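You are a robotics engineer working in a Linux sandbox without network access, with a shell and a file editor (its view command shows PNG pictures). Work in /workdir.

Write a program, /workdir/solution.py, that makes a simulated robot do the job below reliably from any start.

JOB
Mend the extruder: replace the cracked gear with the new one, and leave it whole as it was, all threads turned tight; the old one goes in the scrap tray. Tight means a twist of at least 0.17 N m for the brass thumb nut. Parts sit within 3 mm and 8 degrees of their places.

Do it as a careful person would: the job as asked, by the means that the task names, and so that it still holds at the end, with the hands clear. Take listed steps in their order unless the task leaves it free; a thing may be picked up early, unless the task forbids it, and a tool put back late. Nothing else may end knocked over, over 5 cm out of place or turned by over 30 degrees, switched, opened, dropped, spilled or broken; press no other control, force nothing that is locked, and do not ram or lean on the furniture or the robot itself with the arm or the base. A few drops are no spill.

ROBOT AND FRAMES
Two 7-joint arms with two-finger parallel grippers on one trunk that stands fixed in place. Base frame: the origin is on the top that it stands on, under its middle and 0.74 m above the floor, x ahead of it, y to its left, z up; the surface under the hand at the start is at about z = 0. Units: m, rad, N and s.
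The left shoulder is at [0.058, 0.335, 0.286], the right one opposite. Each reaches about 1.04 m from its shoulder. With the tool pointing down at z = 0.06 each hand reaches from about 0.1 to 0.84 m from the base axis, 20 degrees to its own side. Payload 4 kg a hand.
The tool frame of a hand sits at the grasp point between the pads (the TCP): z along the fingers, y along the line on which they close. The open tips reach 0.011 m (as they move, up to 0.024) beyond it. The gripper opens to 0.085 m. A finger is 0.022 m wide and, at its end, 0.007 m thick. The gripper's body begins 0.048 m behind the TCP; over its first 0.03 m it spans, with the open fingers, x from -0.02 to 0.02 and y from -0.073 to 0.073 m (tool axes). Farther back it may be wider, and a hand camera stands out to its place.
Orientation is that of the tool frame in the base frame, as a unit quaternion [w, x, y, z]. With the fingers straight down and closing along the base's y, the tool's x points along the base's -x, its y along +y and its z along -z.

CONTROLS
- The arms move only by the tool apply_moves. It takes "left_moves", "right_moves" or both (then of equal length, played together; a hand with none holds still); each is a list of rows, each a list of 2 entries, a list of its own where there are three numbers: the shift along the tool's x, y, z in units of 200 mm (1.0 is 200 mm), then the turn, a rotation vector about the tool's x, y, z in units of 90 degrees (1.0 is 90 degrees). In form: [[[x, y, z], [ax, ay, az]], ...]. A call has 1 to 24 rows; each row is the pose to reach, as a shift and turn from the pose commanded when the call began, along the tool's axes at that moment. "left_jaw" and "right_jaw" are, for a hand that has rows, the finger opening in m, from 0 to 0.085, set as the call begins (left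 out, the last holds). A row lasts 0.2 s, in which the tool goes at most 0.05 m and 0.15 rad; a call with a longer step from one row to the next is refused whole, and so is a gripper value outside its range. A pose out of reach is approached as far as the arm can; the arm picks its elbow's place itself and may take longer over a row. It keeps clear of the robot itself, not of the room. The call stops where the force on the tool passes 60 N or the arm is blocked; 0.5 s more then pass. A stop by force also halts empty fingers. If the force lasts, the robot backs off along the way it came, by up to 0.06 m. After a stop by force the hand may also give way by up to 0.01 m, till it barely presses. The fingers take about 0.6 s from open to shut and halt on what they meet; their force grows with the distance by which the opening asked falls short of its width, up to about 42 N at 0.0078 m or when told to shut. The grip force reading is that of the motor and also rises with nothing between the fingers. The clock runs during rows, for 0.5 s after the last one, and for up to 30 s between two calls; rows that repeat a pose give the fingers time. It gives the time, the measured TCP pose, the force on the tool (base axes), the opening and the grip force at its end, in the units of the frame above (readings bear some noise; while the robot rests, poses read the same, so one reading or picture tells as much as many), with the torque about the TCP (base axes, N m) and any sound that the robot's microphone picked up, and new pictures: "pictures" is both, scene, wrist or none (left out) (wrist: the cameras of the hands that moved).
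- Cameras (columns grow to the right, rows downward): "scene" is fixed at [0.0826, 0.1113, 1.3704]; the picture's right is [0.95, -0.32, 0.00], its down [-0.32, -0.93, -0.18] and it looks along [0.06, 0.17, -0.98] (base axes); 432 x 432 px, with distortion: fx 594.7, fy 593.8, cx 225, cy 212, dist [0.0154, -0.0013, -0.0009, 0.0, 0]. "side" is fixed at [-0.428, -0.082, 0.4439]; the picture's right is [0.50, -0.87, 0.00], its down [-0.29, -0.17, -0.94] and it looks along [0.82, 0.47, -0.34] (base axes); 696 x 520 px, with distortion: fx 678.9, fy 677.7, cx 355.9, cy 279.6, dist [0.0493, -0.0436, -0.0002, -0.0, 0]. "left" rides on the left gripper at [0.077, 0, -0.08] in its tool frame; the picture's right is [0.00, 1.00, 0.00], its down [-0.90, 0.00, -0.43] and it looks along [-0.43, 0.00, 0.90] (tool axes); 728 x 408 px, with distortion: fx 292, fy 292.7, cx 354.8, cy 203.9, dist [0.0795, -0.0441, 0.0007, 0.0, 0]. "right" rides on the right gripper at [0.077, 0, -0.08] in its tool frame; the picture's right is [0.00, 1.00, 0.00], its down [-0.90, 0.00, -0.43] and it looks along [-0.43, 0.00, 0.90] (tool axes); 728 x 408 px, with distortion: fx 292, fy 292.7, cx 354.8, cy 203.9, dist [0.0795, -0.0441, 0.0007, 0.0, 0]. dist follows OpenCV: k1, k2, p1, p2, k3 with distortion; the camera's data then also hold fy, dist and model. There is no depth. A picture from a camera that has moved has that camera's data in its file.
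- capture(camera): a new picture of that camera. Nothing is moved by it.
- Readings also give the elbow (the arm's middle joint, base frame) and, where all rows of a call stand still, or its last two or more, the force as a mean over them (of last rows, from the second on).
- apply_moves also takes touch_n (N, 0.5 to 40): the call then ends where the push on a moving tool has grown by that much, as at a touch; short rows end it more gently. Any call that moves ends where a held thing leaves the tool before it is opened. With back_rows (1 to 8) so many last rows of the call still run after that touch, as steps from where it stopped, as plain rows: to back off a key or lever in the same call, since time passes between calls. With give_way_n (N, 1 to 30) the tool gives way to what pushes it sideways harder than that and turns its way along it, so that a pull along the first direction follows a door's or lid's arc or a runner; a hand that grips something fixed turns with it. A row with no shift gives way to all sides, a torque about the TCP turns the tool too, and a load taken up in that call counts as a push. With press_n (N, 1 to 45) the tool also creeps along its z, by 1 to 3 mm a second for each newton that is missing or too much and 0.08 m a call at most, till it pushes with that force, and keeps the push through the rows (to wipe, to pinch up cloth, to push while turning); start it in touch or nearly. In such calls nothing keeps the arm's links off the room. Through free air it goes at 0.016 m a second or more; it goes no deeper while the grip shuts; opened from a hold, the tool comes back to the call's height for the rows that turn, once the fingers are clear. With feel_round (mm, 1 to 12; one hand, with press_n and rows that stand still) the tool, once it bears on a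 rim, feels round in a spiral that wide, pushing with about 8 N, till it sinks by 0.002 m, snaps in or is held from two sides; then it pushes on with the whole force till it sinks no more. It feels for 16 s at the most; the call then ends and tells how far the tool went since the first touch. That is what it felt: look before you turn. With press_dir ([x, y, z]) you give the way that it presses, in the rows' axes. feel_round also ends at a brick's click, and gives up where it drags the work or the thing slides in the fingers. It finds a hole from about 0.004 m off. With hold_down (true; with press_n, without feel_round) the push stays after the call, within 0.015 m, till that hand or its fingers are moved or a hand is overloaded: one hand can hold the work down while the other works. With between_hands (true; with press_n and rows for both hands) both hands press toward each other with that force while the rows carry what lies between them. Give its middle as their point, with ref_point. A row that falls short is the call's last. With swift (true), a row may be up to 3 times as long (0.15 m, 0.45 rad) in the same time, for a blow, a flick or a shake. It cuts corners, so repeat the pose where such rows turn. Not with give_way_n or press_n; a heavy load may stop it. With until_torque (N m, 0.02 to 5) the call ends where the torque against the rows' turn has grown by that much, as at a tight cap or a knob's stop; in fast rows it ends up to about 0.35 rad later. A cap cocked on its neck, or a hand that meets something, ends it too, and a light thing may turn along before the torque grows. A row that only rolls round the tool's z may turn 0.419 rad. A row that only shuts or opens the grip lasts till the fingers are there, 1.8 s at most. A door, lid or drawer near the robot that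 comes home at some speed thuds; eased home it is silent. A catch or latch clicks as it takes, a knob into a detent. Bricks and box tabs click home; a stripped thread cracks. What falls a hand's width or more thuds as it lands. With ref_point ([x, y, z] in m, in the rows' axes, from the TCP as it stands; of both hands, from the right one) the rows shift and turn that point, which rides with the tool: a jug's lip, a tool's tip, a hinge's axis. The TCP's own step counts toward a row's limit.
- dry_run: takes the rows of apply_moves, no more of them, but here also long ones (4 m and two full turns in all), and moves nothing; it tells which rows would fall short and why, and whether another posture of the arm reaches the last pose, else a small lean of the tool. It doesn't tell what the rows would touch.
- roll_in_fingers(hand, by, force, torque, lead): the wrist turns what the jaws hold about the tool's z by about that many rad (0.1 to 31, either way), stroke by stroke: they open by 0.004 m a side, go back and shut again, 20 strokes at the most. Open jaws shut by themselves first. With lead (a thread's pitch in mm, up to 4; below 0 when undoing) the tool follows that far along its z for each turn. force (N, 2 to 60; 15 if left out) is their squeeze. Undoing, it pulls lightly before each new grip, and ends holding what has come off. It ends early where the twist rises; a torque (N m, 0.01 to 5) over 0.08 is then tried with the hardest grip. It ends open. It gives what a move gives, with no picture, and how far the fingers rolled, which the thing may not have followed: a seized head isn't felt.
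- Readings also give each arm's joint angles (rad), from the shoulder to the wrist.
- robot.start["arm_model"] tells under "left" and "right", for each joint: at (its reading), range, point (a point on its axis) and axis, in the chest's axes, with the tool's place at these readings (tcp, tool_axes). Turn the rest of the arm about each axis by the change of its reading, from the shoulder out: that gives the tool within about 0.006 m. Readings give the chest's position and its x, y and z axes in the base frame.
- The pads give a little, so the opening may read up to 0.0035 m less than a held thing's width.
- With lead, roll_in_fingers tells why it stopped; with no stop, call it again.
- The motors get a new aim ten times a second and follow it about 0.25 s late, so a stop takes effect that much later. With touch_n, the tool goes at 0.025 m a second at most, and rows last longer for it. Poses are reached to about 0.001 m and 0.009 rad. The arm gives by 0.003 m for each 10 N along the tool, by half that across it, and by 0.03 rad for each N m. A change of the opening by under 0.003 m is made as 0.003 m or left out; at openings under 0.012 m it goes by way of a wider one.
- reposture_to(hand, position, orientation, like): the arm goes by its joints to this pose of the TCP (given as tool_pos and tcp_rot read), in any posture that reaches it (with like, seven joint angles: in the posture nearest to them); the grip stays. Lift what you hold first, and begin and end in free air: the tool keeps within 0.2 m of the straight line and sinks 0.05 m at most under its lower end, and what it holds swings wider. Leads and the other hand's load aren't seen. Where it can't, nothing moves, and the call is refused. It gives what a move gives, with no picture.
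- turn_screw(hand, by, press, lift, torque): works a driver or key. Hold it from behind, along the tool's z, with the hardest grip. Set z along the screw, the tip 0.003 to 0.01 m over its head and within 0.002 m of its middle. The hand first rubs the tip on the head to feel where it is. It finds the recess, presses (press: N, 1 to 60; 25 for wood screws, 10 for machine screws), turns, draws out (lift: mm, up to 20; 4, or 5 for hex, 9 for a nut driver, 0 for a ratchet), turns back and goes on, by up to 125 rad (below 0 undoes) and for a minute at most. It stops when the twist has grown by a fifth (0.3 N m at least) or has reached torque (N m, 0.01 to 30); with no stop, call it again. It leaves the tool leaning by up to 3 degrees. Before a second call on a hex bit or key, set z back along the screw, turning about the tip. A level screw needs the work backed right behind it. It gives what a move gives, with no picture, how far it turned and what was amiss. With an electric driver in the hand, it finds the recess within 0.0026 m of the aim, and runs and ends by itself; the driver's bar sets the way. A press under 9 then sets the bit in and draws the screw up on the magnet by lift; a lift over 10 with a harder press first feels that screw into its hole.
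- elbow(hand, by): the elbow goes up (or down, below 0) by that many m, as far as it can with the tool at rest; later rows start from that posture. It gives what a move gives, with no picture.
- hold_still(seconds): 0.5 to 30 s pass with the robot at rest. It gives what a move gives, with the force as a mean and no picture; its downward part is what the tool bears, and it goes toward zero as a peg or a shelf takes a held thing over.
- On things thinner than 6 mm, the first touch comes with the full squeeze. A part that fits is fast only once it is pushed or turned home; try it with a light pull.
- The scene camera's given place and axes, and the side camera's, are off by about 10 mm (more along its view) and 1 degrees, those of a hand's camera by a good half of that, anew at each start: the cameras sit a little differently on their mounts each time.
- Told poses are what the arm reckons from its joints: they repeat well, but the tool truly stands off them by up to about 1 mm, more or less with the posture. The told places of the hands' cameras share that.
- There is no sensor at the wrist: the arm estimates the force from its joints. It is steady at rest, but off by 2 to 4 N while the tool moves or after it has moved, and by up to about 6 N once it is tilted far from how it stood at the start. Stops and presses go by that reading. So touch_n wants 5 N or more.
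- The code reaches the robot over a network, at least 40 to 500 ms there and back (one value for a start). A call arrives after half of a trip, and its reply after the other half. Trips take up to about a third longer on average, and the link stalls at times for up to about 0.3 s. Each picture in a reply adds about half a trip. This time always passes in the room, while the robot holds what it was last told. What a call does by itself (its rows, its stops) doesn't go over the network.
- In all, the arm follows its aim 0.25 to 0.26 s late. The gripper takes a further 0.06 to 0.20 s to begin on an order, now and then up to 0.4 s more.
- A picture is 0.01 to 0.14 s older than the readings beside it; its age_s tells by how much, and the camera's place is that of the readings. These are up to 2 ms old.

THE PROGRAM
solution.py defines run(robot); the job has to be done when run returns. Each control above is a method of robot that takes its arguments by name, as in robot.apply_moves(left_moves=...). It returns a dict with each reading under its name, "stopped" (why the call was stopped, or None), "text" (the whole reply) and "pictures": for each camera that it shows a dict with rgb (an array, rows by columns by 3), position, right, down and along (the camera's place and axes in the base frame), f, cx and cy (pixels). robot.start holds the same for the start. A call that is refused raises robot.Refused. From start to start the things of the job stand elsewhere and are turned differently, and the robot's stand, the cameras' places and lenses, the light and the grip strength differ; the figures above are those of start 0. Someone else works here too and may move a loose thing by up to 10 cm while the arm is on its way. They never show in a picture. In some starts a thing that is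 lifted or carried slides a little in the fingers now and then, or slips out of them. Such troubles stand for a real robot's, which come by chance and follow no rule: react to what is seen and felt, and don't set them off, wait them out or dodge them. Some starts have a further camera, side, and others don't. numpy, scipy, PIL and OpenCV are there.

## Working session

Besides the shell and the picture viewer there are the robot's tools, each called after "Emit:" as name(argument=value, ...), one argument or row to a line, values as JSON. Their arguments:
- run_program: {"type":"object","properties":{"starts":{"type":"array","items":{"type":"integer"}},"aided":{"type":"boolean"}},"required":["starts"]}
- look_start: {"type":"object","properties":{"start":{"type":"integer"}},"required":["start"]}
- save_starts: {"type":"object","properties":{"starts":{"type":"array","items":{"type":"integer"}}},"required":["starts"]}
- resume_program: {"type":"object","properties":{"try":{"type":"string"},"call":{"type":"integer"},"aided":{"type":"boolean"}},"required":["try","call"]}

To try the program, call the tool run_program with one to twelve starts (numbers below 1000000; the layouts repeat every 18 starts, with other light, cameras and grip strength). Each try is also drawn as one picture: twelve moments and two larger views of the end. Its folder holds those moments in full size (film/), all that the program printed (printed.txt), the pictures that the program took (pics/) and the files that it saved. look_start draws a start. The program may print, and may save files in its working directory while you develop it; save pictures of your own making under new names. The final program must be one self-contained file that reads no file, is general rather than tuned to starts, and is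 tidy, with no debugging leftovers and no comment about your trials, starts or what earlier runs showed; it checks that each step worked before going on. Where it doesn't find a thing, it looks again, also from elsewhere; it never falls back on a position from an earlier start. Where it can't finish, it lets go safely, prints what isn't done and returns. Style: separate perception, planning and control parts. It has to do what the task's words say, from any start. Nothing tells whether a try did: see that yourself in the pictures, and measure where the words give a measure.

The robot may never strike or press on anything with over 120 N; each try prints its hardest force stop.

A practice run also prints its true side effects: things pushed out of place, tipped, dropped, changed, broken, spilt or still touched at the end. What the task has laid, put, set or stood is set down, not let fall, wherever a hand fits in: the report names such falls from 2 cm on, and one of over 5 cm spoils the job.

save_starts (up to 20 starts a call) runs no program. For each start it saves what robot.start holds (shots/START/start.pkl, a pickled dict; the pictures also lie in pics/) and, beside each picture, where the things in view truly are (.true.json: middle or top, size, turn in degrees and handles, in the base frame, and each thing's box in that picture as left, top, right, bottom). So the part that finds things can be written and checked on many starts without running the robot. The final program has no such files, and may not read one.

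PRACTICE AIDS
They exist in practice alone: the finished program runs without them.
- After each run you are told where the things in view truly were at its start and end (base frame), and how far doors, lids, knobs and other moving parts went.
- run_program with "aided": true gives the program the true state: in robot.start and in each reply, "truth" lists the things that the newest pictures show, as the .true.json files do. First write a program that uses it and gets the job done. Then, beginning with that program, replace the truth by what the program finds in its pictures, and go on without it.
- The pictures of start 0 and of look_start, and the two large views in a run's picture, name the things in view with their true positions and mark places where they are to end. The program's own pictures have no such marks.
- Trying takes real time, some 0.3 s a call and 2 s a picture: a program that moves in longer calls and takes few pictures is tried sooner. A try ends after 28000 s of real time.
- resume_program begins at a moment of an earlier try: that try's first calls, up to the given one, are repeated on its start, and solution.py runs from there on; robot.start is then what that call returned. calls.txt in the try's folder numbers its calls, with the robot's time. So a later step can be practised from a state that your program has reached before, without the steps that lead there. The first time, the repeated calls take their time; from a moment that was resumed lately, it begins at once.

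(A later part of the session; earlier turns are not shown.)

```bash
cd /workdir; cat src/p3_perception.py
```

```text
# =============================================================================
# Perception
# =============================================================================

WOOD_TINT = np.array([0.09, -0.19])
"""By how much the table's top differs from grey, in log(red/green) and log(blue/green)."""


def disc(span):
    return cv2.getStructuringElement(cv2.MORPH_ELLIPSE, (span, span))


class Camera:
    """What has been learnt about one camera: how it sits on its mount and how it shows the table."""

    def __init__(self):
        self.mount = np.zeros(6)
        self.wood = None
        self.calibrated = False

    def learn_colours(self, view):
        """The table's colour is the commonest one that has a grey to go with it."""
        colours, seen = view.sample(lattice(np.arange(-0.1, 0.6, 0.004), np.arange(-0.5, 0.6, 0.004), 0)[:, :, 0])
        colours = colours[seen & (colours[..., 2] > 4.2) & (colours[..., 2] < 5.53)]
        bins = np.arange(-0.6, 0.6, 0.01)
        counts = ndimage.gaussian_filter(np.histogram2d(colours[:, 0], colours[:, 1], (bins, bins))[0], 2)
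        greys = ndimage.shift(ndimage.gaussian_filter(counts, 2), WOOD_TINT / 0.01, order=1)
        likely = np.exp(-0.5 * ((bins[:-1] - WOOD_TINT[1]) / 0.15) ** 2)
        score = counts * np.sqrt(greys + 0.002 * counts.max()) * likely
        tint = bins[list(np.unravel_index(score.argmax(), score.shape))] + 0.005
        alike = colours[np.abs(colours[:, :2] - tint).max(1) < 0.05]
        self.wood = np.median(alike, 0) if len(alike) else np.r_[WOOD_TINT, 5.0]


class View:
    """One picture. `hand` and `opening` tell where the fingers hide it, if it is a hand camera's."""

    def __init__(self, picture, camera, hand=None, opening=0.0):
        self.camera = camera
        self.hand = hand
        axes = np.array([picture["right"], picture["down"], picture["along"]], float).T
        self.told = Frame(np.array(picture["position"], float), Rotation.from_matrix(axes).as_matrix())
        self.focus = np.array([picture["f"], picture.get("fy", picture["f"])])
        self.middle = np.array([picture["cx"], picture["cy"]])
        self.distortion = np.array(picture.get("dist", np.zeros(5)), float)
        self.rgb = cv2.GaussianBlur(np.asarray(picture["rgb"], np.float32), (0, 0), 0.6)
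        light = np.log(self.rgb + 8)
        self.colours = np.dstack([light[..., 0] - light[..., 1], light[..., 2] - light[..., 1], light[..., 1]])
        self.clear = np.ones(self.rgb.shape[:2], np.uint8)
        if hand is not None:
            self.hide_fingers(opening)

    @property
    def eye(self):
        return self.told.nudged(self.camera.mount)

    def hide_fingers(self, opening):
        tip = fingertip(opening)
        inner, outer = opening / 2 - 0.0015, opening / 2 + 0.009
        sections = [(tip + 0.001, 0.012, inner, outer), (tip - 0.04, 0.012, inner, outer + 0.006),
                    (tip - 0.045, 0.015, inner, outer + 0.02), (-0.055, 0.02, inner, 0.075)]
        for side, k in itertools.product((-1, 1), range(len(sections) - 1)):
            corners = [(x, side * y, z) for z, half, near, far in sections[k:k + 2]
                       for x in (-half, half) for y in (near, far)]
            self.paint(self.clear, self.hand.outward(corners), 0)

    def paint(self, mask, corners, value):
        if (self.eye.inward(corners)[:, 2] > 0.01).all():
            pixels = np.clip(self.project(corners), -3000, 3000)
            cv2.fillConvexPoly(mask, cv2.convexHull(np.round(pixels).astype(np.int32)), value)

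    def project(self, points, eye=None):
        local = (eye or self.eye).inward(points)
        flat = local[..., :2] / np.maximum(local[..., 2:], 1e-4)
        x, y = flat[..., 0], flat[..., 1]
        k1, k2, p1, p2, k3 = self.distortion
        square = np.minimum(x * x + y * y, 2.0)
        gain = 1 + square * (k1 + square * (k2 + square * k3))
        bent = np.stack([x * gain + 2 * p1 * x * y + p2 * (square + 2 * x * x),
                         y * gain + p1 * (square + 2 * y * y) + 2 * p2 * x * y], -1)
        return np.clip(bent * self.focus + self.middle, -1e4, 1e4)

    def pixel_size(self, point):
        return max(self.eye.inward(point)[2], 0.05) / self.focus[0]

    @staticmethod
    def read(image, pixels, mode=cv2.INTER_LINEAR):
        return cv2.remap(image, pixels.astype(np.float32), None, mode)

    def sample(self, grid):
        """The colours at a grid of points, and which of the points are in sight."""
        pixels = self.project(grid)
        return self.read(self.colours, pixels), self.read(self.clear, pixels, cv2.INTER_NEAREST) > 0

    def tone(self, name, colours, cell=None):
        """How well colours fit a named tone, from 0 to 1."""
        if name.startswith("not "):
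            return 1 - self.tone(name[4:], colours, cell)
        red, blue, light = np.moveaxis(colours - self.camera.wood.astype(np.float32), -1, 0)
        warmth = 1 + 2.04 * red - 4.3 * blue
        hue = 0.9 * red + 0.43 * blue
        redness = hue + 0.025 * (warmth - 1)
        glare = min(0.24, 5.56 - float(self.camera.wood[2]))

        def pit():
            return ramp(cv2.morphologyEx(light, cv2.MORPH_BLACKHAT, disc(2 * int(0.0055 / cell) + 1)), 0.08, 0.45)

        def ridge():
            bluish = light + 2 * blue
            return ramp(cv2.morphologyEx(bluish, cv2.MORPH_TOPHAT, disc(2 * int(0.004 / cell) + 1)), 0.03, 0.2)

        return {
            "pit": pit,
            "ridge": ridge,
            "toothed": lambda: ramp(cv2.GaussianBlur(pit(), (0, 0), 0.002 / cell), 0.05, 0.3),
            "wood": lambda: (ramp(warmth, 0.3, 0.55) * ramp(warmth, 3.0, 2.2) * ramp(np.abs(hue), 0.11, 0.07)
                             * ramp(light, -1.4, -1.0)),
            "orange": lambda: ramp(redness, 0.04, 0.11) * ramp(warmth, 0.7, 1.3),
            "brass": lambda: np.maximum(ramp(redness, -0.01, -0.07) * ramp(warmth, 0.7, 1.3),
                                        0.8 * ramp(light, glare - 0.08, glare)),
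            "grey": lambda: ramp(warmth, 0.8, 0.45) * ramp(light, -1.0, -0.6),
            "tan": lambda: ramp(warmth, 0.5, 0.9) * ramp(hue, 0.2, 0.1),
            "slate": lambda: ramp(warmth, 0.6, 0.25) * ramp(light, 0.35, 0.1) * ramp(light, -2.0, -1.6),
            "dark": lambda: ramp(light, -0.15, -0.45),
        }[name]()


UNSEEN = 0.35
"""How well a point that is out of sight counts as fitting any tone."""


@dataclass
class Sighting:
    frame: Frame
    score: float


def best_of(sightings):
    return max(sightings, key=lambda sighting: sighting.score)


def search(view, part, centre, reach, on_table=True, avoid=()):
    """The upright pose within `reach` of `centre`, at its height, at which the part's tones fit best.

    `avoid` lists (place, radius) where it is not to be looked for."""
    cell = max(0.7 * view.pixel_size(centre), part.radius / 50, reach / 400)
    tones = part.tones + ((("wood", part.surround),) if on_table else ())
    margin = int(max(np.hypot(points[:, 0], points[:, 1]).max() for _, points in tones) / cell) + 2
    half = int(reach / cell) + 1 + margin
    steps = np.arange(-half, half + 1) * cell
    grid = lattice(steps, steps, 0)[:, :, 0] + centre
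    yaws = np.arange(0, part.period or 1e-9, min(1.5 * cell / part.radius, 5 * DEGREE))

    promise = (np.linalg.norm(grid - centre, axis=-1) <= reach).astype(np.float32)
    for place, radius in avoid:
        promise *= np.linalg.norm((grid - place)[..., :2], axis=-1) > radius
    samples = {z: view.sample(grid + z * UP) for z in {points[0, 2] for _, points in tones}}
    layers = []
    for name, points in tones:
        colours, seen = samples[points[0, 2]]
        layer = np.where(seen, view.tone(name, colours, cell), UNSEEN).astype(np.float32)
        cells = np.round([points[:, :3] @ turn_z(yaw).T / cell for yaw in yaws]).astype(int)
        kernel = np.zeros((2 * margin + 1,) * 2, np.float32)
        np.add.at(kernel, (cells[..., 0] + margin, cells[..., 1] + margin), 1 / cells[..., 0].size)
        promise *= cv2.filter2D(layer * seen, -1, kernel) + 0.01
        layers.append((layer.ravel(), cells[..., 0] * len(steps) + cells[..., 1]))

    count = min(2500, int((promise > 0).sum()))
    if not count:
        return Sighting(Frame.upright(centre), 0.0)
    places = np.argpartition(-promise.ravel(), count)[:count]
    scores = np.prod([[layer[places[:, None] + offsets].mean(1) for offsets in by_yaw] for layer, by_yaw in layers], 0)
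    best_yaw, best_place = np.unravel_index(scores.argmax(), scores.shape)
    points = grid.reshape(-1, 3)[places]
    peak = ((scores[best_yaw] >= 0.95 * scores.max())
            & (np.linalg.norm(points - points[best_place], axis=1) < part.radius / 3))
    return Sighting(Frame.upright(points[peak].mean(0), yaws[best_yaw]), float(scores.max()))


def face_bridge(views, part, frame):
    """Of the bridge's two ways round, the one with the shaft's hole and the screw where they are seen."""
    if part not in (BRIDGE, EXTRUDER):
        return frame
    marks = spots([(SHAFT_X, 0), (SCREW_X, 0)], 0.0015, BRIDGE_TOP if part is EXTRUDER else part.size[2])[None, :, :3]
    ways = [frame, frame.nudged([0, 0, 0, 0, 0, np.pi])]
    return min(ways, key=lambda way: sum(view.tone("orange", view.sample(way.outward(marks))[0]).sum() for view in views))


def find_edges(view, rims, frame, eye, span):
    """For each point of the rims the strongest edge within `span` pixels across it."""
    points = frame.outward(rims[:, :3])
    pixels = view.project(points, eye)
    along = view.project(points + 1e-4 * rims[:, 3:] @ frame.axes.T, eye) - pixels
    across = np.c_[along[:, 1], -along[:, 0]] / (np.linalg.norm(along, axis=1, keepdims=True) + 1e-12)
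    offsets = np.arange(-span - 1, span + 1.01, 0.5)
    track = pixels[:, None] + offsets[None, :, None] * across[:, None]
    profile = view.read(view.rgb, track)
    clear = view.read(view.clear, track, cv2.INTER_NEAREST)
    slope = np.linalg.norm(profile[:, 2:] - profile[:, :-2], axis=2) * clear[:, 2:] * clear[:, :-2]
    offsets = offsets[1:-1]
    peak = np.argmax((slope * np.exp(-0.5 * (offsets / span) ** 2))[:, 1:-1], 1) + 1
    before, top, after = (slope[np.arange(len(peak)), peak + k] for k in (-1, 0, 1))
    offset = offsets[peak] + 0.25 * (before - after) / np.minimum(before - 2 * top + after, -1e-6)
    seen = clear[:, clear.shape[1] // 2 - 2:clear.shape[1] // 2 + 3].all(1)
    found = seen & (top >= before) & (top >= after) & (top > 6)
    return pixels + offset[:, None] * across, across, found, seen


# How far a thing may be expected to shift along and turn about its own axes.
ON_A_LEVEL = np.array([0.01, 0.01, 0, 0, 0, 0.2])
IN_THE_AIR = np.array([0.01, 0.01, 0.01, 0.03, 0.03, 0.2])
IN_THE_FINGERS = np.array([0.0007, 0.0005, 0.003, 0, 0.03, 0.01])
MOUNT_PLAY = np.array([0.005, 0.005, 0.007, 0.01, 0.01, 0.01])


def settle(misses, values, scatter, outlier):
    """Robust least squares on pixel misses, with a unit prior on each value."""
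    for _ in range(5):
        miss = misses(values)
        slopes = np.array([(misses(values + step) - miss) / 1e-4 for step in 1e-4 * np.eye(len(values))])
        weighted = slopes / (1 + (miss / outlier) ** 2) / scatter ** 2
        values = values - np.linalg.solve(weighted @ slopes.T + np.eye(len(values)), weighted @ miss + values)
    return values


def edge_misses(view, part, frame, eye, edges):
    pixels, across, found, _ = edges
    return ((view.project(frame.outward(part.rims[:, :3]), eye) - pixels) * across).sum(1)[found]


def share_on_edges(view, part, frame, edges, within):
    """The share of the rims in sight that lies within so many pixels of an edge."""
    close = np.abs(edge_misses(view, part, frame, view.eye, edges)) < within
    return close.sum() / max(edges[3].sum(), 0.4 * len(part.rims))


def fit(view, part, frame, play=ON_A_LEVEL, spans=(3, 2, 2), pivot=None):
    """Refines a part's pose so that its rims lie on edges; `play` is along the axes of `pivot`."""
    free, eye, pivot = np.flatnonzero(play), view.eye, pivot or frame
    local = pivot.relate(frame)

    def pose(values):
        return pivot.nudged(np.bincount(free, values, 6) * play).carry(local)

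    values = np.zeros(len(free))
    for span in spans:
        edges = find_edges(view, part.rims, pose(values), eye, span)
        values = settle(lambda v: edge_misses(view, part, pose(v), eye, edges), values, 1.5, span / 4)
    return Sighting(pose(values), share_on_edges(view, part, pose(values), edges, 0.8))


def locate(view, part, centre, reach, on_table=True, avoid=()):
    """A part's pose from a hand camera's picture, or None."""
    rough = search(view, part, centre, reach, on_table, avoid)
    if rough.score < part.doubt:
        return None
    frame = face_bridge([view], part, rough.frame)
    if view.camera.calibrated:
        fine = fit(view, part, frame, spans=(4, 3, 2, 2))
    else:
        fine = fit(view, part, frame, IN_THE_AIR, (10, 6, 3, 2) if part.radius > 0.05 else (4, 3, 2, 2))
    return fine if fine.score > 0.4 else None


def locate_tray(view, centre, reach, avoid):
    """The tray's pose from a hand camera's picture, or None. Its rim shows as a thin bright line."""
    rough = search(view, TRAY, centre, reach, avoid=avoid)
    rimmed = replace(TRAY, tones=TRAY.tones + (("ridge", TRAY.rims),))
    fine = search(view, rimmed, rough.frame.origin, 0.04, on_table=False)
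    return fine if rough.score * fine.score > 0.1 else None


def sits_at(view, part, seat):
    """Whether a part is seen on its seat."""
    rough = Sighting(seat, 1.0) if part.long else search(view, part, seat.origin, 0.003, on_table=False)
    fine = fit(view, part, Frame(seat.origin, rough.frame.axes), spans=(4, 3, 2, 2))
    return rough.score > part.doubt and fine.score > 0.35 and level_distance(fine.frame.origin, seat.origin) < 0.002


def locate_in_hand(view, part, in_hand):
    """How a held part lies in the hand now, given how it lay: it may have slid down and turned between the pads."""
    pads = Frame.upright(view.hand.outward([0, 0, fingertip(part.width) - 0.005]), view.hand.yaw)
    local = pads.relate(view.hand.carry(in_hand))

    def attempt(sag, tilt):
        return fit(view, part, pads.nudged([0, 0, -sag, 0, tilt, 0]).carry(local), IN_THE_FINGERS, (3, 2, 2), pads)

    best = attempt(0, 0)
    tries = itertools.product(np.arange(6) * 0.002, np.arange(-2, 3) * 7 * DEGREE)
    other = best_of(attempt(*start) for start in tries)
    best = other if other.score > best.score + 0.12 else best
    return Sighting(view.hand.relate(best.frame), best.score)


def glimpse(view, part, centre, reach, on_table, avoid):
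    """Where within `reach` of `centre` something most like a part in any posture shows."""
    points = part.tones[0][1] * [1, 1, 0.7, 1, 1, 1]
    tones = tuple((tone, points) for tone, zones in part.looks if "rim" in zones)
    return search(view, replace(part, tones=tones), centre, reach, on_table, avoid)


class Patch:
    """What a view shows of a part about a point, laid out square to the line of sight.

    A part's picture has zones: face and rim of its first solid, the rest, bore and other holes, and what is about it."""
    ZONES = {zone: k + 1 for k, zone in enumerate(("face", "rim", "rest", "bore", "holes", "about"))}

    def __init__(self, view, part, centre, reach):
        self.part, self.cell = part, min(part.radius / 20, 0.0015)
        eye = view.eye
        self.range = np.linalg.norm(centre - eye.origin)
        towards = Rotation.align_vectors(centre - eye.origin, eye.axes[:, 2])[0].as_matrix()
        self.frame = Frame(eye.origin, towards @ eye.axes)
        self.half, self.play = int(1.15 * part.radius / self.cell) + 6, int(reach / self.cell) + 2
        steps = np.arange(-self.half - self.play, self.half + self.play + 1) * self.cell
        colours, seen = view.sample(self.frame.outward(lattice(steps, steps, self.range)[:, :, 0].swapaxes(0, 1)))
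        self.layers = [np.where(seen, view.tone(tone, colours, self.cell), UNSEEN).astype(np.float32) for tone, _ in part.looks]
        self.sieves = [np.isin(np.arange(256), [self.ZONES[zone] for zone in zones.split()]).astype(np.float32)
                       for _, zones in part.looks]

    def cells(self, points):
        local = self.frame.inward(points)
        return local[..., :2] / local[..., 2:] * self.range / self.cell

    def sketch(self, frame):
        """The zones of the part in this pose."""
        sketch = np.zeros((2 * self.half + 1,) * 2, np.uint8)
        height = frame.inward(self.frame.origin)[2]

        def fill(points, zone):
            corners = np.round(8 * (self.cells(frame.outward(points)) + self.half)).astype(np.int32)
            cv2.fillConvexPoly(sketch, cv2.convexHull(corners), self.ZONES[zone], shift=3)

        for solid in sorted(self.part.solids, key=lambda solid: -abs(height - np.clip(height, solid.bottom, solid.top))):
            first, end = solid is self.part.solids[0], int(height > solid.top)
            fill(solid.corners, "rim" if first else "rest")
            if end or height < solid.bottom:
                fill(solid.corners[end::2], "face" if first else "rest")
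                for k, mouth in enumerate(solid.mouths[end]):
                    fill(mouth, "holes" if k else "bore")
        sketch[(sketch == 0) & (cv2.dilate(sketch, disc(11)) > 0)] = self.ZONES["about"]
        return sketch

    def evidence(self, frame):
        """For each of the part's looks its area in this pose, and how much of that fits at each shift across the view."""
        sketch = self.sketch(frame)
        masks = [sieve[sketch] for sieve in self.sieves]
        return [mask.sum() for mask in masks], [cv2.matchTemplate(*pair, cv2.TM_CCORR) for pair in zip(self.layers, masks)]


def all_postures(part):
    """Axes spread over all the ways in which a part can lie."""
    postures = []
    for tilt in np.arange(0, 181, 18) * DEGREE:
        for side in np.linspace(0, FULL_TURN, int(20 * abs(np.sin(tilt))) + 1, endpoint=False):
            postures += [turn(tilt * heading(side)) @ turn_z(spin)
                         for spin in np.arange(0, min(part.period, np.pi) or 0.1, 15 * DEGREE)]
    return postures


def pose_rater(views, part, odds, centre, extent, step):
    """A function that finds the best place for a part with given axes, its middle within `extent` of `centre`."""
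    shifts = lattice(*[np.arange(-round(half / step), round(half / step) + 1) * step for half in extent])
    shifts = shifts.reshape(-1, shifts.shape[2], 3)
    patches = [Patch(view, part, centre, np.linalg.norm(extent)) for view in views]
    offsets = [(patch.cells(centre + shifts) + patch.play).astype(np.float32) for patch in patches]
    likely = odds(centre + shifts)

    def rate(axes):
        frame = Frame(centre - axes @ part.middle, axes)
        area = np.full(len(part.looks), 10.0)
        fitting = 0.6 * area[:, None, None]
        for patch, offset in zip(patches, offsets):
            areas, fits = patch.evidence(frame)
            area, fitting = area + areas, fitting + [View.read(each, offset) for each in fits]
        lowest = part.lowest(frame) + shifts[0, :, 2]
        at_rest = ramp(np.abs(frame.tilt - np.array(part.rests)).min(), 25 * DEGREE, 0) * ramp(np.abs(lowest), 0.01, 0)
        scores = np.prod(fitting / area[:, None, None], 0) * likely * ramp(lowest, -0.02, -0.002) * (1 + 0.25 * at_rest)
        best = np.unravel_index(scores.argmax(), scores.shape)
        return Sighting(frame.shifted(shifts[best]), float(scores[best]))

    return rate


def find_posture(views, part, centres, odds):
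    """The pose of a part that lies anyhow with its middle near one of the centres, from views from several sides.

    `odds` tells for points how likely its middle is to be there."""
    postures, rough = all_postures(part), []
    for centre in centres:
        rate = pose_rater(views, part, odds, centre, (0.03, 0.03, 0.016), 0.002)
        rough += [rate(axes) for axes in postures]
    rough.sort(key=lambda sighting: -sighting.score)
    refined = []
    while rough and len(refined) < 5:
        frame = rough[0].frame
        rough = [other for other in rough if frame.relate(other.frame).tilt > 40 * DEGREE]
        rate = pose_rater(views, part, odds, frame.outward(part.middle), (0.005,) * 3, 0.0005)
        best = rate(frame.axes)
        for step in np.array([8, 8, 4, 4, 2, 2]) * DEGREE:
            best = best_of(rate(turn(step * np.array(change)) @ best.frame.axes)
                           for change in itertools.product((0, -1, 1), repeat=3))
        refined.append(best)
    return best_of(refined)


class Calibration:
    """Finds how a hand's camera sits on its mount from views of one part that stands on the table."""

    def __init__(self, camera, part):
        self.camera, self.part = camera, part
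        self.views, self.edges = [], {}
        self.frame = None

    def add(self, view, sighting):
        """Takes in a view, with the part's pose as it alone shows it, if it does."""
        self.views.append(view)
        if sighting:
            frame = sighting.frame
            self.frame = self.frame or Frame.upright(frame.origin * [1, 1, 0], frame.yaw)
            surplus = frame.yaw - self.frame.yaw - wrap(frame.yaw - self.frame.yaw, min(self.part.period, np.pi) or 1e-9)
            self.edges[view] = find_edges(view, self.part.rims, frame.nudged([0, 0, 0, 0, 0, -surplus]), view.eye, 2)
            self.adjust((30, 3, 1))

    def adjust(self, outliers):
        start = self.frame

        def unpack(values):
            return start.nudged(np.bincount([0, 1, 5], values[:3], 6) * 2 * ON_A_LEVEL), values[3:] * MOUNT_PLAY

        def misses(values):
            frame, mount = unpack(values)
            return np.concatenate([edge_misses(view, self.part, frame, view.told.nudged(mount), edges)
                                   for view, edges in self.edges.items()])

        values = np.r_[0, 0, 0, self.camera.mount / MOUNT_PLAY]
        for outlier in outliers:
            values = settle(misses, values, 2.5, outlier)
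        self.frame, self.camera.mount = unpack(values)

    def finish(self):
        """Fits all views together, and returns whether they agree; if not, what was learnt is dropped."""
        if self.frame is not None:
            for span in (4, 3, 2, 2):
                self.frame = face_bridge(self.views, self.part, self.frame)
                self.edges = {view: find_edges(view, self.part.rims, self.frame, view.eye, span) for view in self.views}
                self.adjust([span / 3])
        agreeing = [share_on_edges(view, self.part, self.frame, edges, 1.2) > 0.4 for view, edges in self.edges.items()]
        self.camera.calibrated = sum(agreeing) >= max(3, len(self.views) - 2)
        if not self.camera.calibrated:
            self.camera.mount = np.zeros(6)
        return self.camera.calibrated


def flute_ripple(view, base):
    """The ripple that a nut's flutes make along its rim, as a phase at each point, and where that is in sight."""
    rims = np.array([ring(radius, NUT.size[2], 10 * FLUTES)[:, :3] for radius in np.linspace(0.0105, 0.0125, 5)])
    colours, seen = view.sample(base + rims)
    detail = (colours - ndimage.uniform_filter1d(colours, 10, axis=1, mode="wrap")) * [1, 1, 0.5]
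    wave = np.exp(1j * FLUTES * np.arctan2(rims[..., 1:2], rims[..., :1]))
    ripple = ndimage.uniform_filter1d(detail * wave, 20, axis=1, mode="wrap")
    return ripple / (np.abs(ripple) + 0.03), ndimage.minimum_filter1d(seen, 20, axis=1, mode="wrap")


def stillness(before, after, base):
    """From 1 if two views from one place show a nut's flutes alike, to -1 if it has turned by half a flute."""
    (first, seen), (second, seen_too) = flute_ripple(before, base), flute_ripple(after, base)
    first, second = first[seen & seen_too], second[seen & seen_too]
    return np.vdot(first, second).real / (np.linalg.norm(first) * np.linalg.norm(second) + 1e-9)
```

```bash
cd /workdir; sed -n 1,300p src/p4_planning.py
```

```text
# =============================================================================
# Planning
#
# A stance is a hand's pose as five numbers: the grasp point's x, y and z, the
# bearing at which the hand's camera stands (yaw), and the lean about the line
# on which the fingers close, positive with the wrist toward the camera.
# =============================================================================

FINGERS_DOWN = np.diag([1.0, -1.0, -1.0])
UPPER_ARM = 0.421
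FOREARM = 0.314
HAND_LENGTH = 0.3095
LEANS = np.array([0, 10, -10, 20, -20, 30, -30]) * DEGREE
STEEP_LEANS = np.arange(-60, 46, 5) * DEGREE
TIPPED = 45 * DEGREE
ON_ITS_HEAD = 160 * DEGREE
HOVER = 0.07
LIFT = 0.04
ABOVE_ALL = 0.34
FINGER_ROOM = 0.011
POST = (((0, 0, 0), (0, 0, 0.04), 0.052), ((0.035, 0, 0.095), (-0.07, 0, 0.095), 0.036),
        ((0, 0, 0.1), (-0.165, 0, 0.7), 0.026))


def tool_axes(stances):
    return Rotation.from_euler("ZY", np.reshape(stances, (-1, 5))[:, 3:]).as_matrix() @ FINGERS_DOWN


def tool_frame(stance):
    return Frame(np.array(stance[:3]), tool_axes(stance)[0])


def stance_of(frame, near_yaw):
    yaw = bearing(frame.axes[:, 1]) + np.pi / 2
    return np.r_[frame.origin, near_yaw + wrap(yaw - near_yaw), np.arcsin(-frame.axes[2, 0])]


def raised(stance, by):
    return stance + [0, 0, by, 0, 0]


def finger_drop(opening, lean):
    """How far the fingertips' lower corner is under the grasp point."""
    return fingertip(opening) * np.cos(lean) + 0.011 * abs(np.sin(lean))


def stance_over(point, aside, height, yaw, lean):
    """The stance that is `aside` from a point toward the camera, and `height` over it; point and yaw may be arrays."""
    point, yaw = np.asarray(point), np.asarray(yaw)
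    return np.stack(np.broadcast_arrays(point[..., 0] + aside * np.cos(yaw), point[..., 1] + aside * np.sin(yaw),
                                        point[..., 2] + height, yaw, lean), -1)


def grip_stance(part, base, yaw, lean):
    """The stance that holds an upright part whose underside's middle is at `base`."""
    aside = (fingertip(part.width) - 0.005) * np.sin(lean)
    return stance_over(base, aside, part.tip_height + finger_drop(part.width, lean), yaw, lean)


def pinch_stance(point, width, floor, yaw, lean):
    """The stance whose pads close on a point with their lower end, as far as the floor lets them."""
    corner = 0.008 * np.clip(lean / (40 * DEGREE), -1, 1) * ramp(point[2] - floor, 0.02, 0.008)
    aside = (fingertip(width) - 0.004) * np.sin(lean) - corner * np.cos(lean)
    return stance_over(point, aside, max(floor + 0.002 - point[2], -0.012) + finger_drop(width, lean), yaw, lean)


def level_lean(in_hand):
    """The lean at which a held part is upright."""
    return np.arctan2(-in_hand.axes[0, 2], -in_hand.axes[2, 2])


def placing_stance(in_hand, base, yaw):
    """The stance that holds a part upright at `base`, given how it lies in the hand."""
    stance = np.array([0, 0, 0, yaw, level_lean(in_hand)])
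    stance[:3] = base - tool_axes(stance)[0] @ in_hand.origin
    return stance


def laying_stance(part, in_hand, opening, place, yaw, lean):
    """The stance with a held part's middle over a place, and the part or else the fingers down on it."""
    frame = tool_frame([0, 0, 0, yaw, lean]).carry(in_hand)
    height = max(-part.lowest(frame), finger_drop(opening, lean))
    return np.r_[place - frame.outward(part.middle) * [1, 1, 0] + height * UP, yaw, lean]


def pointing(part, frame):
    """The bearing along which the fingers are to pass a part, or None if any will do."""
    if np.sin(frame.tilt) > (np.sin(TIPPED) if part.long else 0.2):
        return bearing(frame.axes[:, 2])
    return frame.yaw + np.pi / 2 * (frame.tilt > TIPPED) if part.long else None


def yaw_lead(in_hand, lean):
    """The hand's yaw less that of the part that it holds."""
    return -tool_frame([0, 0, 0, 0, lean]).carry(in_hand).yaw


def between(start, end, step, turn_step):
    """Stances from after `start` up to `end`, no farther apart than the steps."""
    change = np.asarray(end) - start
    count = int(np.ceil(max(np.linalg.norm(change[:3]) / step, np.linalg.norm(change[3:]) / turn_step, 1e-9)))
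    return start + np.arange(1, count + 1)[:, None] / count * change


def passes(track, stance):
    miss = track - stance
    return bool(((np.linalg.norm(miss[:, :3], axis=1) < 0.02) & (np.linalg.norm(miss[:, 3:], axis=1) < 0.2)).any())


def likeness(stances, others, scales):
    """For each stance about how many of the others lie within the scales of it."""
    misses = (np.asarray(stances)[..., None, :] - np.reshape(others, (-1, 5))) / scales
    return np.exp(-(misses ** 2).sum(-1)).sum(-1)


def hand_balls(opening):
    """The hand as balls in its own frame: x, y, z, radius."""
    balls = [(0, 0, z, 0.045) for z in np.arange(-0.13, -0.32, -0.036)]
    balls += [(0.081, 0, -0.092, 0.02), (0.052, 0, -0.105, 0.012), (-0.034, 0, -0.093, 0.021), (0, 0, -0.07, 0.024)]
    for side in (-1, 1):
        balls += [(0, side * (opening / 2 + 0.002), fingertip(opening) - 0.01, 0.01),
                  (0, side * (opening / 2 + 0.008), -0.012, 0.014), (0, side * (opening / 2 + 0.016), -0.035, 0.017),
                  (0, side * (0.048 + 0.08 * opening), -0.05 - 0.22 * opening, 0.019), (0.058, side * 0.03, -0.143, 0.022)]
    return np.array(balls)


def finger_balls(opening):
    """The hand as balls, with the fingers' ends in finer detail."""
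    ends = [(x * (0.011 - radius), side * (opening / 2 + radius), fingertip(opening) - back, radius)
            for back, radius in ((0.0035, 0.0035), (0.011, 0.004), (0.02, 0.005)) for x in (-1, 0, 1) for side in (-1, 1)]
    balls = hand_balls(opening)
    return np.vstack([balls[balls[:, 2] < 0], ends])


def part_balls(part, in_hand):
    """A held part as balls in the hand's frame."""
    length, width, height = part.size
    radius = height / 2
    centres = outline(length / 2 - radius, width / 2 - radius, radius, 4 if part.long else 2, 1)[:, :3]
    return np.c_[in_hand.outward(centres), np.full(len(centres), radius)]


def forearm_direction(spans):
    """From the elbow to the wrist, for wrists at these spans from the shoulder, with the elbow up."""
    reach = np.linalg.norm(spans, axis=1)
    dip = np.arccos(np.clip((reach ** 2 + FOREARM ** 2 - UPPER_ARM ** 2) / (2 * reach * FOREARM), -1, 1))
    slope, way = np.arcsin(spans[:, 2] / reach) - dip, np.arctan2(spans[:, 1], spans[:, 0])
    return np.c_[np.cos(slope) * np.cos(way), np.cos(slope) * np.sin(way), np.sin(slope)]


def segment_distance(points, start, end):
    start, along = np.asarray(start, float), np.subtract(end, start)
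    share = np.clip((points - start) @ along / (along @ along), 0, 1)
    return np.linalg.norm(points - start - share[..., None] * along, axis=-1)


@dataclass(eq=False)
class Thing:
    """A part and where it is believed to be. It is not `in_the_way` while it is held or lost."""
    part: Part
    frame: Frame
    in_the_way: bool = True

    def distance(self, points):
        local = self.frame.inward(points)
        return np.min([solid.distance(local) for solid in self.part.solids], 0)

    def hull(self):
        return self.frame.outward(np.vstack([solid.corners for solid in self.part.solids]))

    def footprint(self):
        return self.hull() * [1, 1, 0]

    def box(self, margin):
        length, width, height = self.part.size
        return self.frame.outward(list(itertools.product((-length / 2 - margin, length / 2 + margin),
                                                         (-width / 2 - margin, width / 2 + margin), (0, height))))


class Space:
    """Where there is room: air through which a camera has seen the table or a known thing, and bare places on the table."""
    LOW = np.array([-0.3, -0.6, 0.005])
    SHAPE = (110, 145, 30)
    CELL = 0.01

    def __init__(self):
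        self.cells = self.LOW + self.CELL * np.moveaxis(np.indices(self.SHAPE), 0, -1)
        self.air = np.zeros(self.SHAPE, bool)
        self.bare = np.zeros(self.SHAPE[:2], bool)
        self.depth = self.elbow_room = None

    def absorb(self, view, things):
        wood = (view.tone("wood", view.colours) > 0.5).astype(np.uint8) * view.clear
        wood = cv2.morphologyEx(wood, cv2.MORPH_OPEN, np.ones((5, 5), np.uint8))
        self.bare |= view.read(wood, view.project(self.cells[:, :, 0] * [1, 1, 0]), cv2.INTER_NEAREST) > 0
        for thing in things:
            if thing.part is not LEAFLET:
                view.paint(wood, thing.box(0.008), 1)
            elif view.hand is None:
                view.paint(wood, thing.hull(), 1)
        pixels = view.project(self.cells.reshape(-1, self.SHAPE[2], 3))
        self.air |= view.read(wood * view.clear, pixels, cv2.INTER_NEAREST).reshape(self.SHAPE) > 0
        self.depth = None

    def refresh(self, body):
        """Measures the room at each cell. What is unseen counts as an obstacle if it is of some size and stands."""
        if self.depth is None:
            air = self.air | ndimage.binary_opening(self.bare, np.ones((4, 4)))[:, :, None]
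            for start, end, radius in body:
                air |= segment_distance(self.cells, start, end) < radius + 0.03
            blobs, _ = ndimage.label(ndimage.binary_opening(~air, np.ones((3, 3, 3))))
            air = ~np.isin(blobs, np.setdiff1d(blobs[:, :, 0], 0))
            air = np.pad(air, ((0, 0), (0, 0), (0, 8)), constant_values=True)
            self.depth = self.CELL * (ndimage.distance_transform_edt(air) - ndimage.distance_transform_edt(~air))
            self.elbow_room = self.CELL * (ndimage.distance_transform_edt(self.bare) - 0.5)

    def lookup(self, table, points):
        index = np.moveaxis((points - self.LOW) / self.CELL, -1, 0)
        return ndimage.map_coordinates(table, index[:table.ndim], order=1, mode="nearest")


@dataclass
class Grip:
    """How a hand is to hold a part: one lean, and a yaw at each place where it has to be."""
    side: str
    lean: float
    yaws: list
    cost: float


@dataclass
class Hold:
    """How a hand holds a part: by `stance`, if the part stands at the origin and the hand's yaw is 0.

    `lead` is the hand's yaw less the part's, or None if that is free."""
    side: str
    stance: np.ndarray
    lead: float = None

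    @staticmethod
    def plain(side, part, lean, lead=None):
        return Hold(side, grip_stance(part, np.zeros(3), 0.0, lean), lead)

    def at(self, bases, yaws):
        x, y, z, _, lean = self.stance
        sideways = y * np.stack([-np.sin(yaws), np.cos(yaws), 0 * yaws], -1)
        return stance_over(bases + sideways, x, z, yaws, lean)


@dataclass
class Pinch:
    """A way to get at a part that lies anyhow. It is `tight` if a finger may meet something else."""
    side: str
    stance: np.ndarray
    width: float
    cost: float
    tight: bool


@dataclass
class Stroke:
    """The yaws between which a hand can turn a nut."""
    lean: float
    low: float
    high: float
    pace: float


BARRED = 50.0


def waypoints(start, end, shoulder):
    """Two stances, then others straight over them, on arcs round the shoulder, and strewn round the line between them."""
    heights = {start[2], end[2], max(start[2], end[2]) + 0.03, 0.13, 0.18, 0.26, ABOVE_ALL, 0.39}
    over = [(*foot[:2], z, *angles) for foot in (start, end) for z in heights if z >= foot[2]
            for angles in (start[3:], end[3:])]
    ways = np.linspace(bearing(start[:3] - shoulder), bearing(end[:3] - shoulder), 7)
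    arcs = [(*(shoulder + radius * heading(way))[:2], z, yaw, 0) for way, yaw in zip(ways, np.linspace(start[3], end[3], 7))
            for radius in (0.4, 0.5) for z in (0.26, ABOVE_ALL + 0.02)]
    count, draw = 400, np.random.default_rng(0).uniform
    strewn = start + np.clip(draw(-0.2, 1.2, (count, 3)), 0, 1)[:, [0, 0, 0, 1, 2]] * (end - start)
    strewn[:, :2] += draw(-1, 1, (count, 2)) * np.linspace(0.03, 0.33, count)[:, None]
    strewn[:, 2] += draw(0, 1, count) ** 2 * (0.4 - strewn[:, 2])
    return np.vstack([start, end, over, arcs, strewn])


class Roadmap:
    """Straight legs between waypoints, from the first to the second. Legs are examined only as they look promising."""

    def __init__(self, points, toll):
        tolls = toll(points)
        self.points, tolls, self.toll = points[tolls < BARRED], tolls[tolls < BARRED], toll
        change = self.points[:, None] - self.points
        self.lengths = 0.02 + np.hypot(0.8 * np.linalg.norm(change[..., :3], axis=2), 0.08 * np.linalg.norm(change[..., 3:], axis=2))
        self.costs = 1.15 * self.lengths + 3 * np.maximum(tolls, tolls[:, None])
        self.examined = np.eye(len(tolls), dtype=bool)
        self.shunned = []

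    def shun(self, stance):
        self.shunned.append(stance)
```

```bash
cd /workdir; sed -n 301,560p src/p4_planning.py
```

```text
        self.examined = np.isinf(self.costs)

    def examine(self, legs):
        tracks = [between(self.points[a], self.points[b], 0.02, 0.2) for a, b in legs]
        stances = np.vstack(tracks)
        tolls = self.toll(stances) + likeness(stances, self.shunned, [0.06, 0.06, 0.06, 0.4, 0.4])
        for (a, b), toll in zip(legs, np.split(tolls, np.cumsum([len(track) for track in tracks]))):
            cost = self.lengths[a, b] + 3 * toll.max() + 0.3 * toll.sum() if toll.max() < BARRED else np.inf
            self.costs[a, b], self.examined[a, b] = cost, True

    def best(self, patience=40):
        """The corners of the best way, or None. After so many rounds the best of those examined will do."""
        for rounds in range(3 * patience):
            known, before = dijkstra(np.where(self.examined, self.costs, np.inf), indices=0, return_predecessors=True)
            through = dijkstra(self.costs, indices=0)[:, None] + self.costs + dijkstra(self.costs.T, indices=1)
            through[self.examined] = np.inf
            if through.min() >= known[1] or (rounds > patience and np.isfinite(known[1])):
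                break
            self.examine(np.column_stack(np.unravel_index(np.argpartition(through.ravel(), 150)[:150], through.shape)))
        if np.isinf(known[1]):
            return None
        way = [1]
        while before[way[0]]:
            way.insert(0, before[way[0]])
        return list(self.points[way])


class Planner:
    def __init__(self, shoulders):
        self.shoulders = shoulders
        self.space = Space()
        self.things = []
        self.limbs = {side: [] for side in shoulders}
        self.refused = {side: [] for side in shoulders}
        self.body = list(POST) + [(shoulder * [1, 1, 0], shoulder + 0.02 * UP, 0.047) for shoulder in shoulders.values()]

    def facing(self, side, point):
        return bearing(np.asarray(point)[:3] - self.shoulders[side])

    def yaws(self, side, point, step=15 * DEGREE):
        return self.facing(side, point) + np.arange(-np.pi, np.pi + 1e-6, step)

    def strain(self, side, stances, balls, ignore=()):
        """For each stance how near it is to each limit: 0 with room to spare, 1 at the limit.

        The limits are the robot's own body, reach, the wrist's twist, known things and unseen space."""
        self.space.refresh(self.body)
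        shape, stances = np.shape(stances)[:-1], np.reshape(stances, (-1, 5))
        axes = tool_axes(stances)
        wrist = stances[:, :3] - HAND_LENGTH * axes[:, :, 2]
        span = wrist - self.shoulders[side]
        forearm = forearm_direction(span)
        links = [wrist - back * forearm for back in (0.06, 0.13, 0.22, FOREARM)]
        links.append(0.7 * links[-1] + 0.3 * self.shoulders[side])
        points = np.concatenate([stances[:, None, :3] + np.einsum("mij,nj->mni", axes, balls[:, :3]), np.stack(links, 1)], 1)
        radii = np.r_[balls[:, 3], np.full(len(links), 0.045)]

        def gap(distances):
            return (np.min(distances, 0) - radii).min(1) if len(distances) else np.ones(len(stances))

        others = [limb for other, limbs in self.limbs.items() if other != side for limb in limbs]
        body = gap([segment_distance(points, start, end) - radius for start, end, radius in self.body + others])
        things = gap([thing.distance(points) for thing in self.things if thing.in_the_way and thing not in ignore])
        unseen = gap([self.space.lookup(self.space.depth, points)])
        reach = np.linalg.norm(span, axis=1)
        bend = np.arccos(np.clip((forearm * axes[:, :, 2]).sum(1), -1, 1)) / DEGREE
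        way = np.arctan2(span[:, 1], span[:, 0])
        elbow_ahead = np.hypot(*span[:, :2].T) - FOREARM * np.hypot(*forearm[:, :2].T)
        twist = np.abs(stances[:, 3] - way) / DEGREE
        joints = np.max([(reach - 0.66) / 0.055, (0.32 - reach) / 0.055, (bend - 104) / 10, (25 - bend) / 15,
                         (0.14 - elbow_ahead) / 0.11, (np.abs(way) / DEGREE - 120) / 25], 0)
        terms = [(0.034 - body) / 0.024, joints, (twist - 140) / 40, (0.02 - things) / 0.018, (0.035 - unseen) / 0.025]
        return np.maximum(np.stack(terms, -1), 0).reshape(*shape, -1)

    def cost(self, side, stances, balls, ignore=(), strict=False):
        """The robot's own limits bar a stance; if `strict`, so do the others. Those like a refused one are dear."""
        strain = self.strain(side, stances, balls, ignore)
        barred = (strain[..., :5 if strict else 3] > 1).any(-1)
        refused = likeness(stances, self.refused[side], [0.02, 0.02, 0.1, 0.5, 0.1])
        return (np.minimum(strain, 1) ** 2 + 5 * np.clip(strain - 1, 0, 2)).sum(-1) + 10 * refused + BARRED * barred

    def visit_cost(self, side, stances, width, ignore, strict=False):
        """What it costs to come down to stances from above, with the fingers open round something so wide."""
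        balls = hand_balls(width + FINGER_ROOM)
        return np.max([self.cost(side, raised(stances, lift), balls, ignore, strict) for lift in (0, HOVER)], 0)

    def yaws_along(self, side, point, way):
        """The yaws that go along a bearing, one way round or the other; all yaws if it is None."""
        middle = self.facing(side, point)
        return self.yaws(side, point) if way is None else middle + wrap(way + np.array([0, np.pi]) - middle)

    def grips(self, part, places, sides=("left", "right"), leans=LEANS):
        """The grips that serve at all places, best first. A place is a frame and the things to ignore there."""
        grips = []
        for side, lean, flip in itertools.product(sides, leans, (0, 1) if part.long else (0,)):
            yaws, total = [], 2.5 * abs(lean) + 4 * lean ** 2
            for frame, ignore in places:
                options = self.yaws_along(side, frame.origin, pointing(part, frame))
                options = options[[flip]] if part.long else options
                costs = self.visit_cost(side, grip_stance(part, frame.origin, options, lean), part.width, ignore)
                costs = costs + 0.03 * np.abs(options - (yaws[-1] if yaws else self.facing(side, frame.origin)))
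                yaws.append(options[costs.argmin()])
                total += costs.min()
            if total < BARRED:
                grips.append(Grip(side, lean, yaws, total))
        return sorted(grips, key=lambda grip: grip.cost)

    def approaches(self, thing, side, stances, width, failed):
        """Yields as pinches those stances at a thing that the arm can take; they cost more if like a `failed` one."""
        balls = finger_balls(width and width + FINGER_ROOM)
        tight = self.strain(side, stances, balls, [thing])[:, 3] > 1.05
        costs = np.max([self.cost(side, raised(stances, lift), balls, [thing]) for lift in (0, HOVER)], 0)
        for stance, cost, squeezed in zip(stances, costs, tight):
            again = sum(passes(stance[None], other) for other in failed)
            if cost < BARRED:
                yield Pinch(side, stance, width, cost + stance[4] ** 2 + 2 * again + 4 * squeezed, squeezed)

    def pinches(self, thing, failed, bound_for=None):
        """The ways to take a part that lies anyhow, best first.

        The best can lay it in the thing that it is `bound_for`, or else turn it farthest toward upright."""
        part, frame = thing.part, thing.frame
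        points, width = part.flanks if frame.tilt > TIPPED else part.handles
        goal = part.rests[1] if frame.tilt > ON_ITS_HEAD else max(frame.tilt - np.pi / 2, 20 * DEGREE)
        found = []
        for side, point in itertools.product(self.shoulders, points):
            place = frame.outward(point)
            yaws = self.yaws_along(side, place, pointing(part, frame))
            stances = np.vstack([pinch_stance(place, width, max(part.lowest(frame), 0), yaws, lean) for lean in STEEP_LEANS])
            for pinch in self.approaches(thing, side, stances, width, failed):
                if bound_for:
                    pinch.cost += min(self.delivery(Hold.plain(side, part, pinch.stance[4]), width, bound_for)[1], 4)
                else:
                    level = level_lean(tool_frame(pinch.stance).relate(frame))
                    tilt = abs(level - np.clip(level, STEEP_LEANS[0], STEEP_LEANS[-1]))
                    pinch.cost += 4 * max(tilt - goal, 0) + 20 * np.abs(point[:2]).sum() - 100 * place[2]
                found.append(pinch)
        return sorted(found, key=lambda pinch: pinch.cost)

    def delivery(self, hold, width, tray, yaw_now=None):
        """The best yaw at which a hold lays its part in a tray, and what that costs."""
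        floor = tray.frame.origin + TRAY_FLOOR * UP
        yaws = self.yaws(hold.side, floor)
        costs = self.visit_cost(hold.side, hold.at(floor, yaws), width, [tray])
        costs += 0.1 * np.abs(yaws - (yaws.mean() if yaw_now is None else yaw_now))
        return yaws[costs.argmin()], costs.min()

    def drags(self, thing, failed):
        """The ways to set the shut fingers on a part on the table, best first, and the shift that gives it most room."""
        part, frame, footprint = thing.part, thing.frame, thing.footprint()
        height = max(frame.outward(solid.corners)[:, 2].max() for solid in part.solids)
        top = np.r_[frame.outward(part.solids[0].corners.mean(0))[:2], height]

        def room_along(shift):
            rooms = [self.room(thing, footprint + share * shift) for share in (0.3, 1)]
            return sum(room.min() + room.mean() for room in rooms)

        found = []
        for side in self.shoulders:
            stances = np.vstack([pinch_stance(top, 0, height, self.yaws(side, top), lean) for lean in LEANS])
            found += self.approaches(thing, side, stances, 0, failed)
        return sorted(found, key=lambda pinch: pinch.cost), max(ring(0.04, 0, 16)[:, :3], key=room_along)

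    def room(self, thing, points):
        """How far points on the table are from all that is not bare table or this thing."""
        self.space.refresh(self.body)
        others = [other.distance(points) - 0.008 for other in self.things if other.in_the_way and other is not thing]
        return np.min([self.space.lookup(self.space.elbow_room, points), *others], 0)

    def vacant(self, points):
        """Which points lie neither in unseen space nor in the extruder's body."""
        self.space.refresh(self.body)
        gaps = [EXTRUDER_BODY.distance(thing.frame.inward(points)) for thing in self.things if thing.part is EXTRUDER]
        return np.min([self.space.lookup(self.space.depth, points), *gaps], 0) > 0

    def strokes(self, side, base, ignore):
        """The ways to turn a nut whose underside is at `base`, fastest first."""
        balls, strokes = hand_balls(NUT.width + FINGER_ROOM), []
        for lean in np.arange(-30, 31, 5) * DEGREE:
            yaws = self.yaws(side, base, 4 * DEGREE)
            stances = grip_stance(NUT, base, yaws, lean)
            strain = np.maximum(self.strain(side, stances, balls, ignore), self.strain(side, raised(stances, 0.03), balls, ignore))
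            for limits, doubt in ((5, 1), (3, 10)):
                runs, count = ndimage.label((strain[:, :limits] <= 1).all(1))
                for run in range(1, count + 1):
                    inside = np.flatnonzero(runs == run)
                    while len(inside) > (36 if abs(lean) > DEGREE else 50):
                        inside = inside[1:] if strain[inside[0]].sum() > strain[inside[-1]].sum() else inside[:-1]
                    width = yaws[inside[-1]] - yaws[inside[0]]
                    if width > 35 * DEGREE:
                        pace = (2.5 / width + (2.9 if abs(lean) > DEGREE else 1.0)) * (1 + abs(lean)) * doubt
                        strokes.append(Stroke(lean, yaws[inside[0]], yaws[inside[-1]], pace))
        return sorted(strokes, key=lambda stroke: stroke.pace)

    def parking(self, thing, holds, near, yaw_now, shun=()):
        """The best place on the table for a thing that all the holds reach, and the first hold's yaw there; or None."""
        part = thing.part
        length, width, _ = part.size
        steps = np.arange(-0.44, 0.45, 0.02)
        bases = lattice(near[0] + steps, near[1] + steps, 0).reshape(-1, 3)
        for place in shun:
            bases = bases[np.linalg.norm(bases - place * [1, 1, 0], axis=1) > 0.05]
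        self.space.refresh(self.body)
        remoteness = (4 * np.linalg.norm(bases - near * [1, 1, 0], axis=1)
                      + 0.6 * ramp(self.space.lookup(self.space.depth, bases), 0.16, 0.05))
        best, least = None, BARRED
        turns = [0.0] if holds[0].lead is None else np.arange(0, FULL_TURN, 15 * DEGREE)
        for yaw in turns:
            cores = bases[:, None] + np.linspace(-1, 1, 3)[:, None] * (length - width) / 2 * heading(yaw)
            room = self.room(thing, cores).min(1) - width / 2
            costs = remoteness + 2.5 * ramp(room, 0.06, 0.012) ** 3
            chosen = np.flatnonzero(room > 0.012)
            chosen = chosen[np.argsort(costs[chosen])[:400 // len(turns) + 150]]
            if not len(chosen):
                continue
            places, costs, first = bases[chosen], costs[chosen], None
            for hold in holds:
                middle = np.array([[self.facing(hold.side, place)] for place in places])
                yaws = middle + (np.arange(-165, 166, 15) * DEGREE if hold.lead is None else wrap(yaw + hold.lead - middle))
                visits = self.visit_cost(hold.side, hold.at(places[:, None], yaws), width, [thing], True)
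                if first is None:
                    visits = visits + 0.12 * np.abs(yaws - yaw_now)
                    first = yaws[np.arange(len(yaws)), visits.argmin(1)]
                costs = costs + visits.min(1)
            if costs.min() < least:
                best, least = (Frame.upright(places[costs.argmin()], yaw), first[costs.argmin()]), costs.min()
        return best

    def vantages(self, side, target, height, balls, ahead=0.015, leans=LEANS):
        """Stances about `height` over a target that lies `ahead` on the camera's side, and their costs, best first."""
        options = itertools.product(leans, (-0.02, 0, 0.04), (-0.05, 0, 0.05), self.yaws(side, target),
                                    (height, height + 0.06, max(height, ABOVE_ALL - target[2])))
        lean, more, aside, yaw, over = np.array(list(options)).T
        behind = ahead + more - over * np.tan(lean)
        stances = np.c_[target[0] - behind * np.cos(yaw) - aside * np.sin(yaw),
                        target[1] - behind * np.sin(yaw) + aside * np.cos(yaw), target[2] + over, yaw, lean]
        costs = (self.cost(side, stances, balls, strict=True) + 6 * (np.abs(more) + np.abs(aside)) + 2 * np.abs(lean)
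                 + 2 * (over > height) + 15 * (over - height))
        order = [k for k in np.argsort(costs) if costs[k] < BARRED]
        return stances[order], costs[order]

    def roadmap(self, side, start, end, balls, laden):
        """The ways from one stance to another. They may be as strained as their ends are only close to these."""
        ends = np.array([start, end])
        at_ends = self.strain(side, ends, balls)

        def toll(stances):
            strain = self.strain(side, stances, balls)
            gaps = np.linalg.norm(stances[:, None, :3] - ends[:, :3], axis=2)
            granted = (at_ends + 0.02 - 6 * np.maximum(gaps - 0.03, 0)[:, :, None]).max(1)
            collides = (strain > np.maximum(granted + 0.25, 1))[:, 3:].any(1)
            excess = np.maximum(strain - np.maximum(granted, 0.4), 0) @ [1, 1, 1, 3, 2]
            return excess + BARRED * collides + 0.6 * laden * np.maximum(stances[:, 2] - 0.13, 0)

        return Roadmap(waypoints(start, end, self.shoulders[side]), toll)
```

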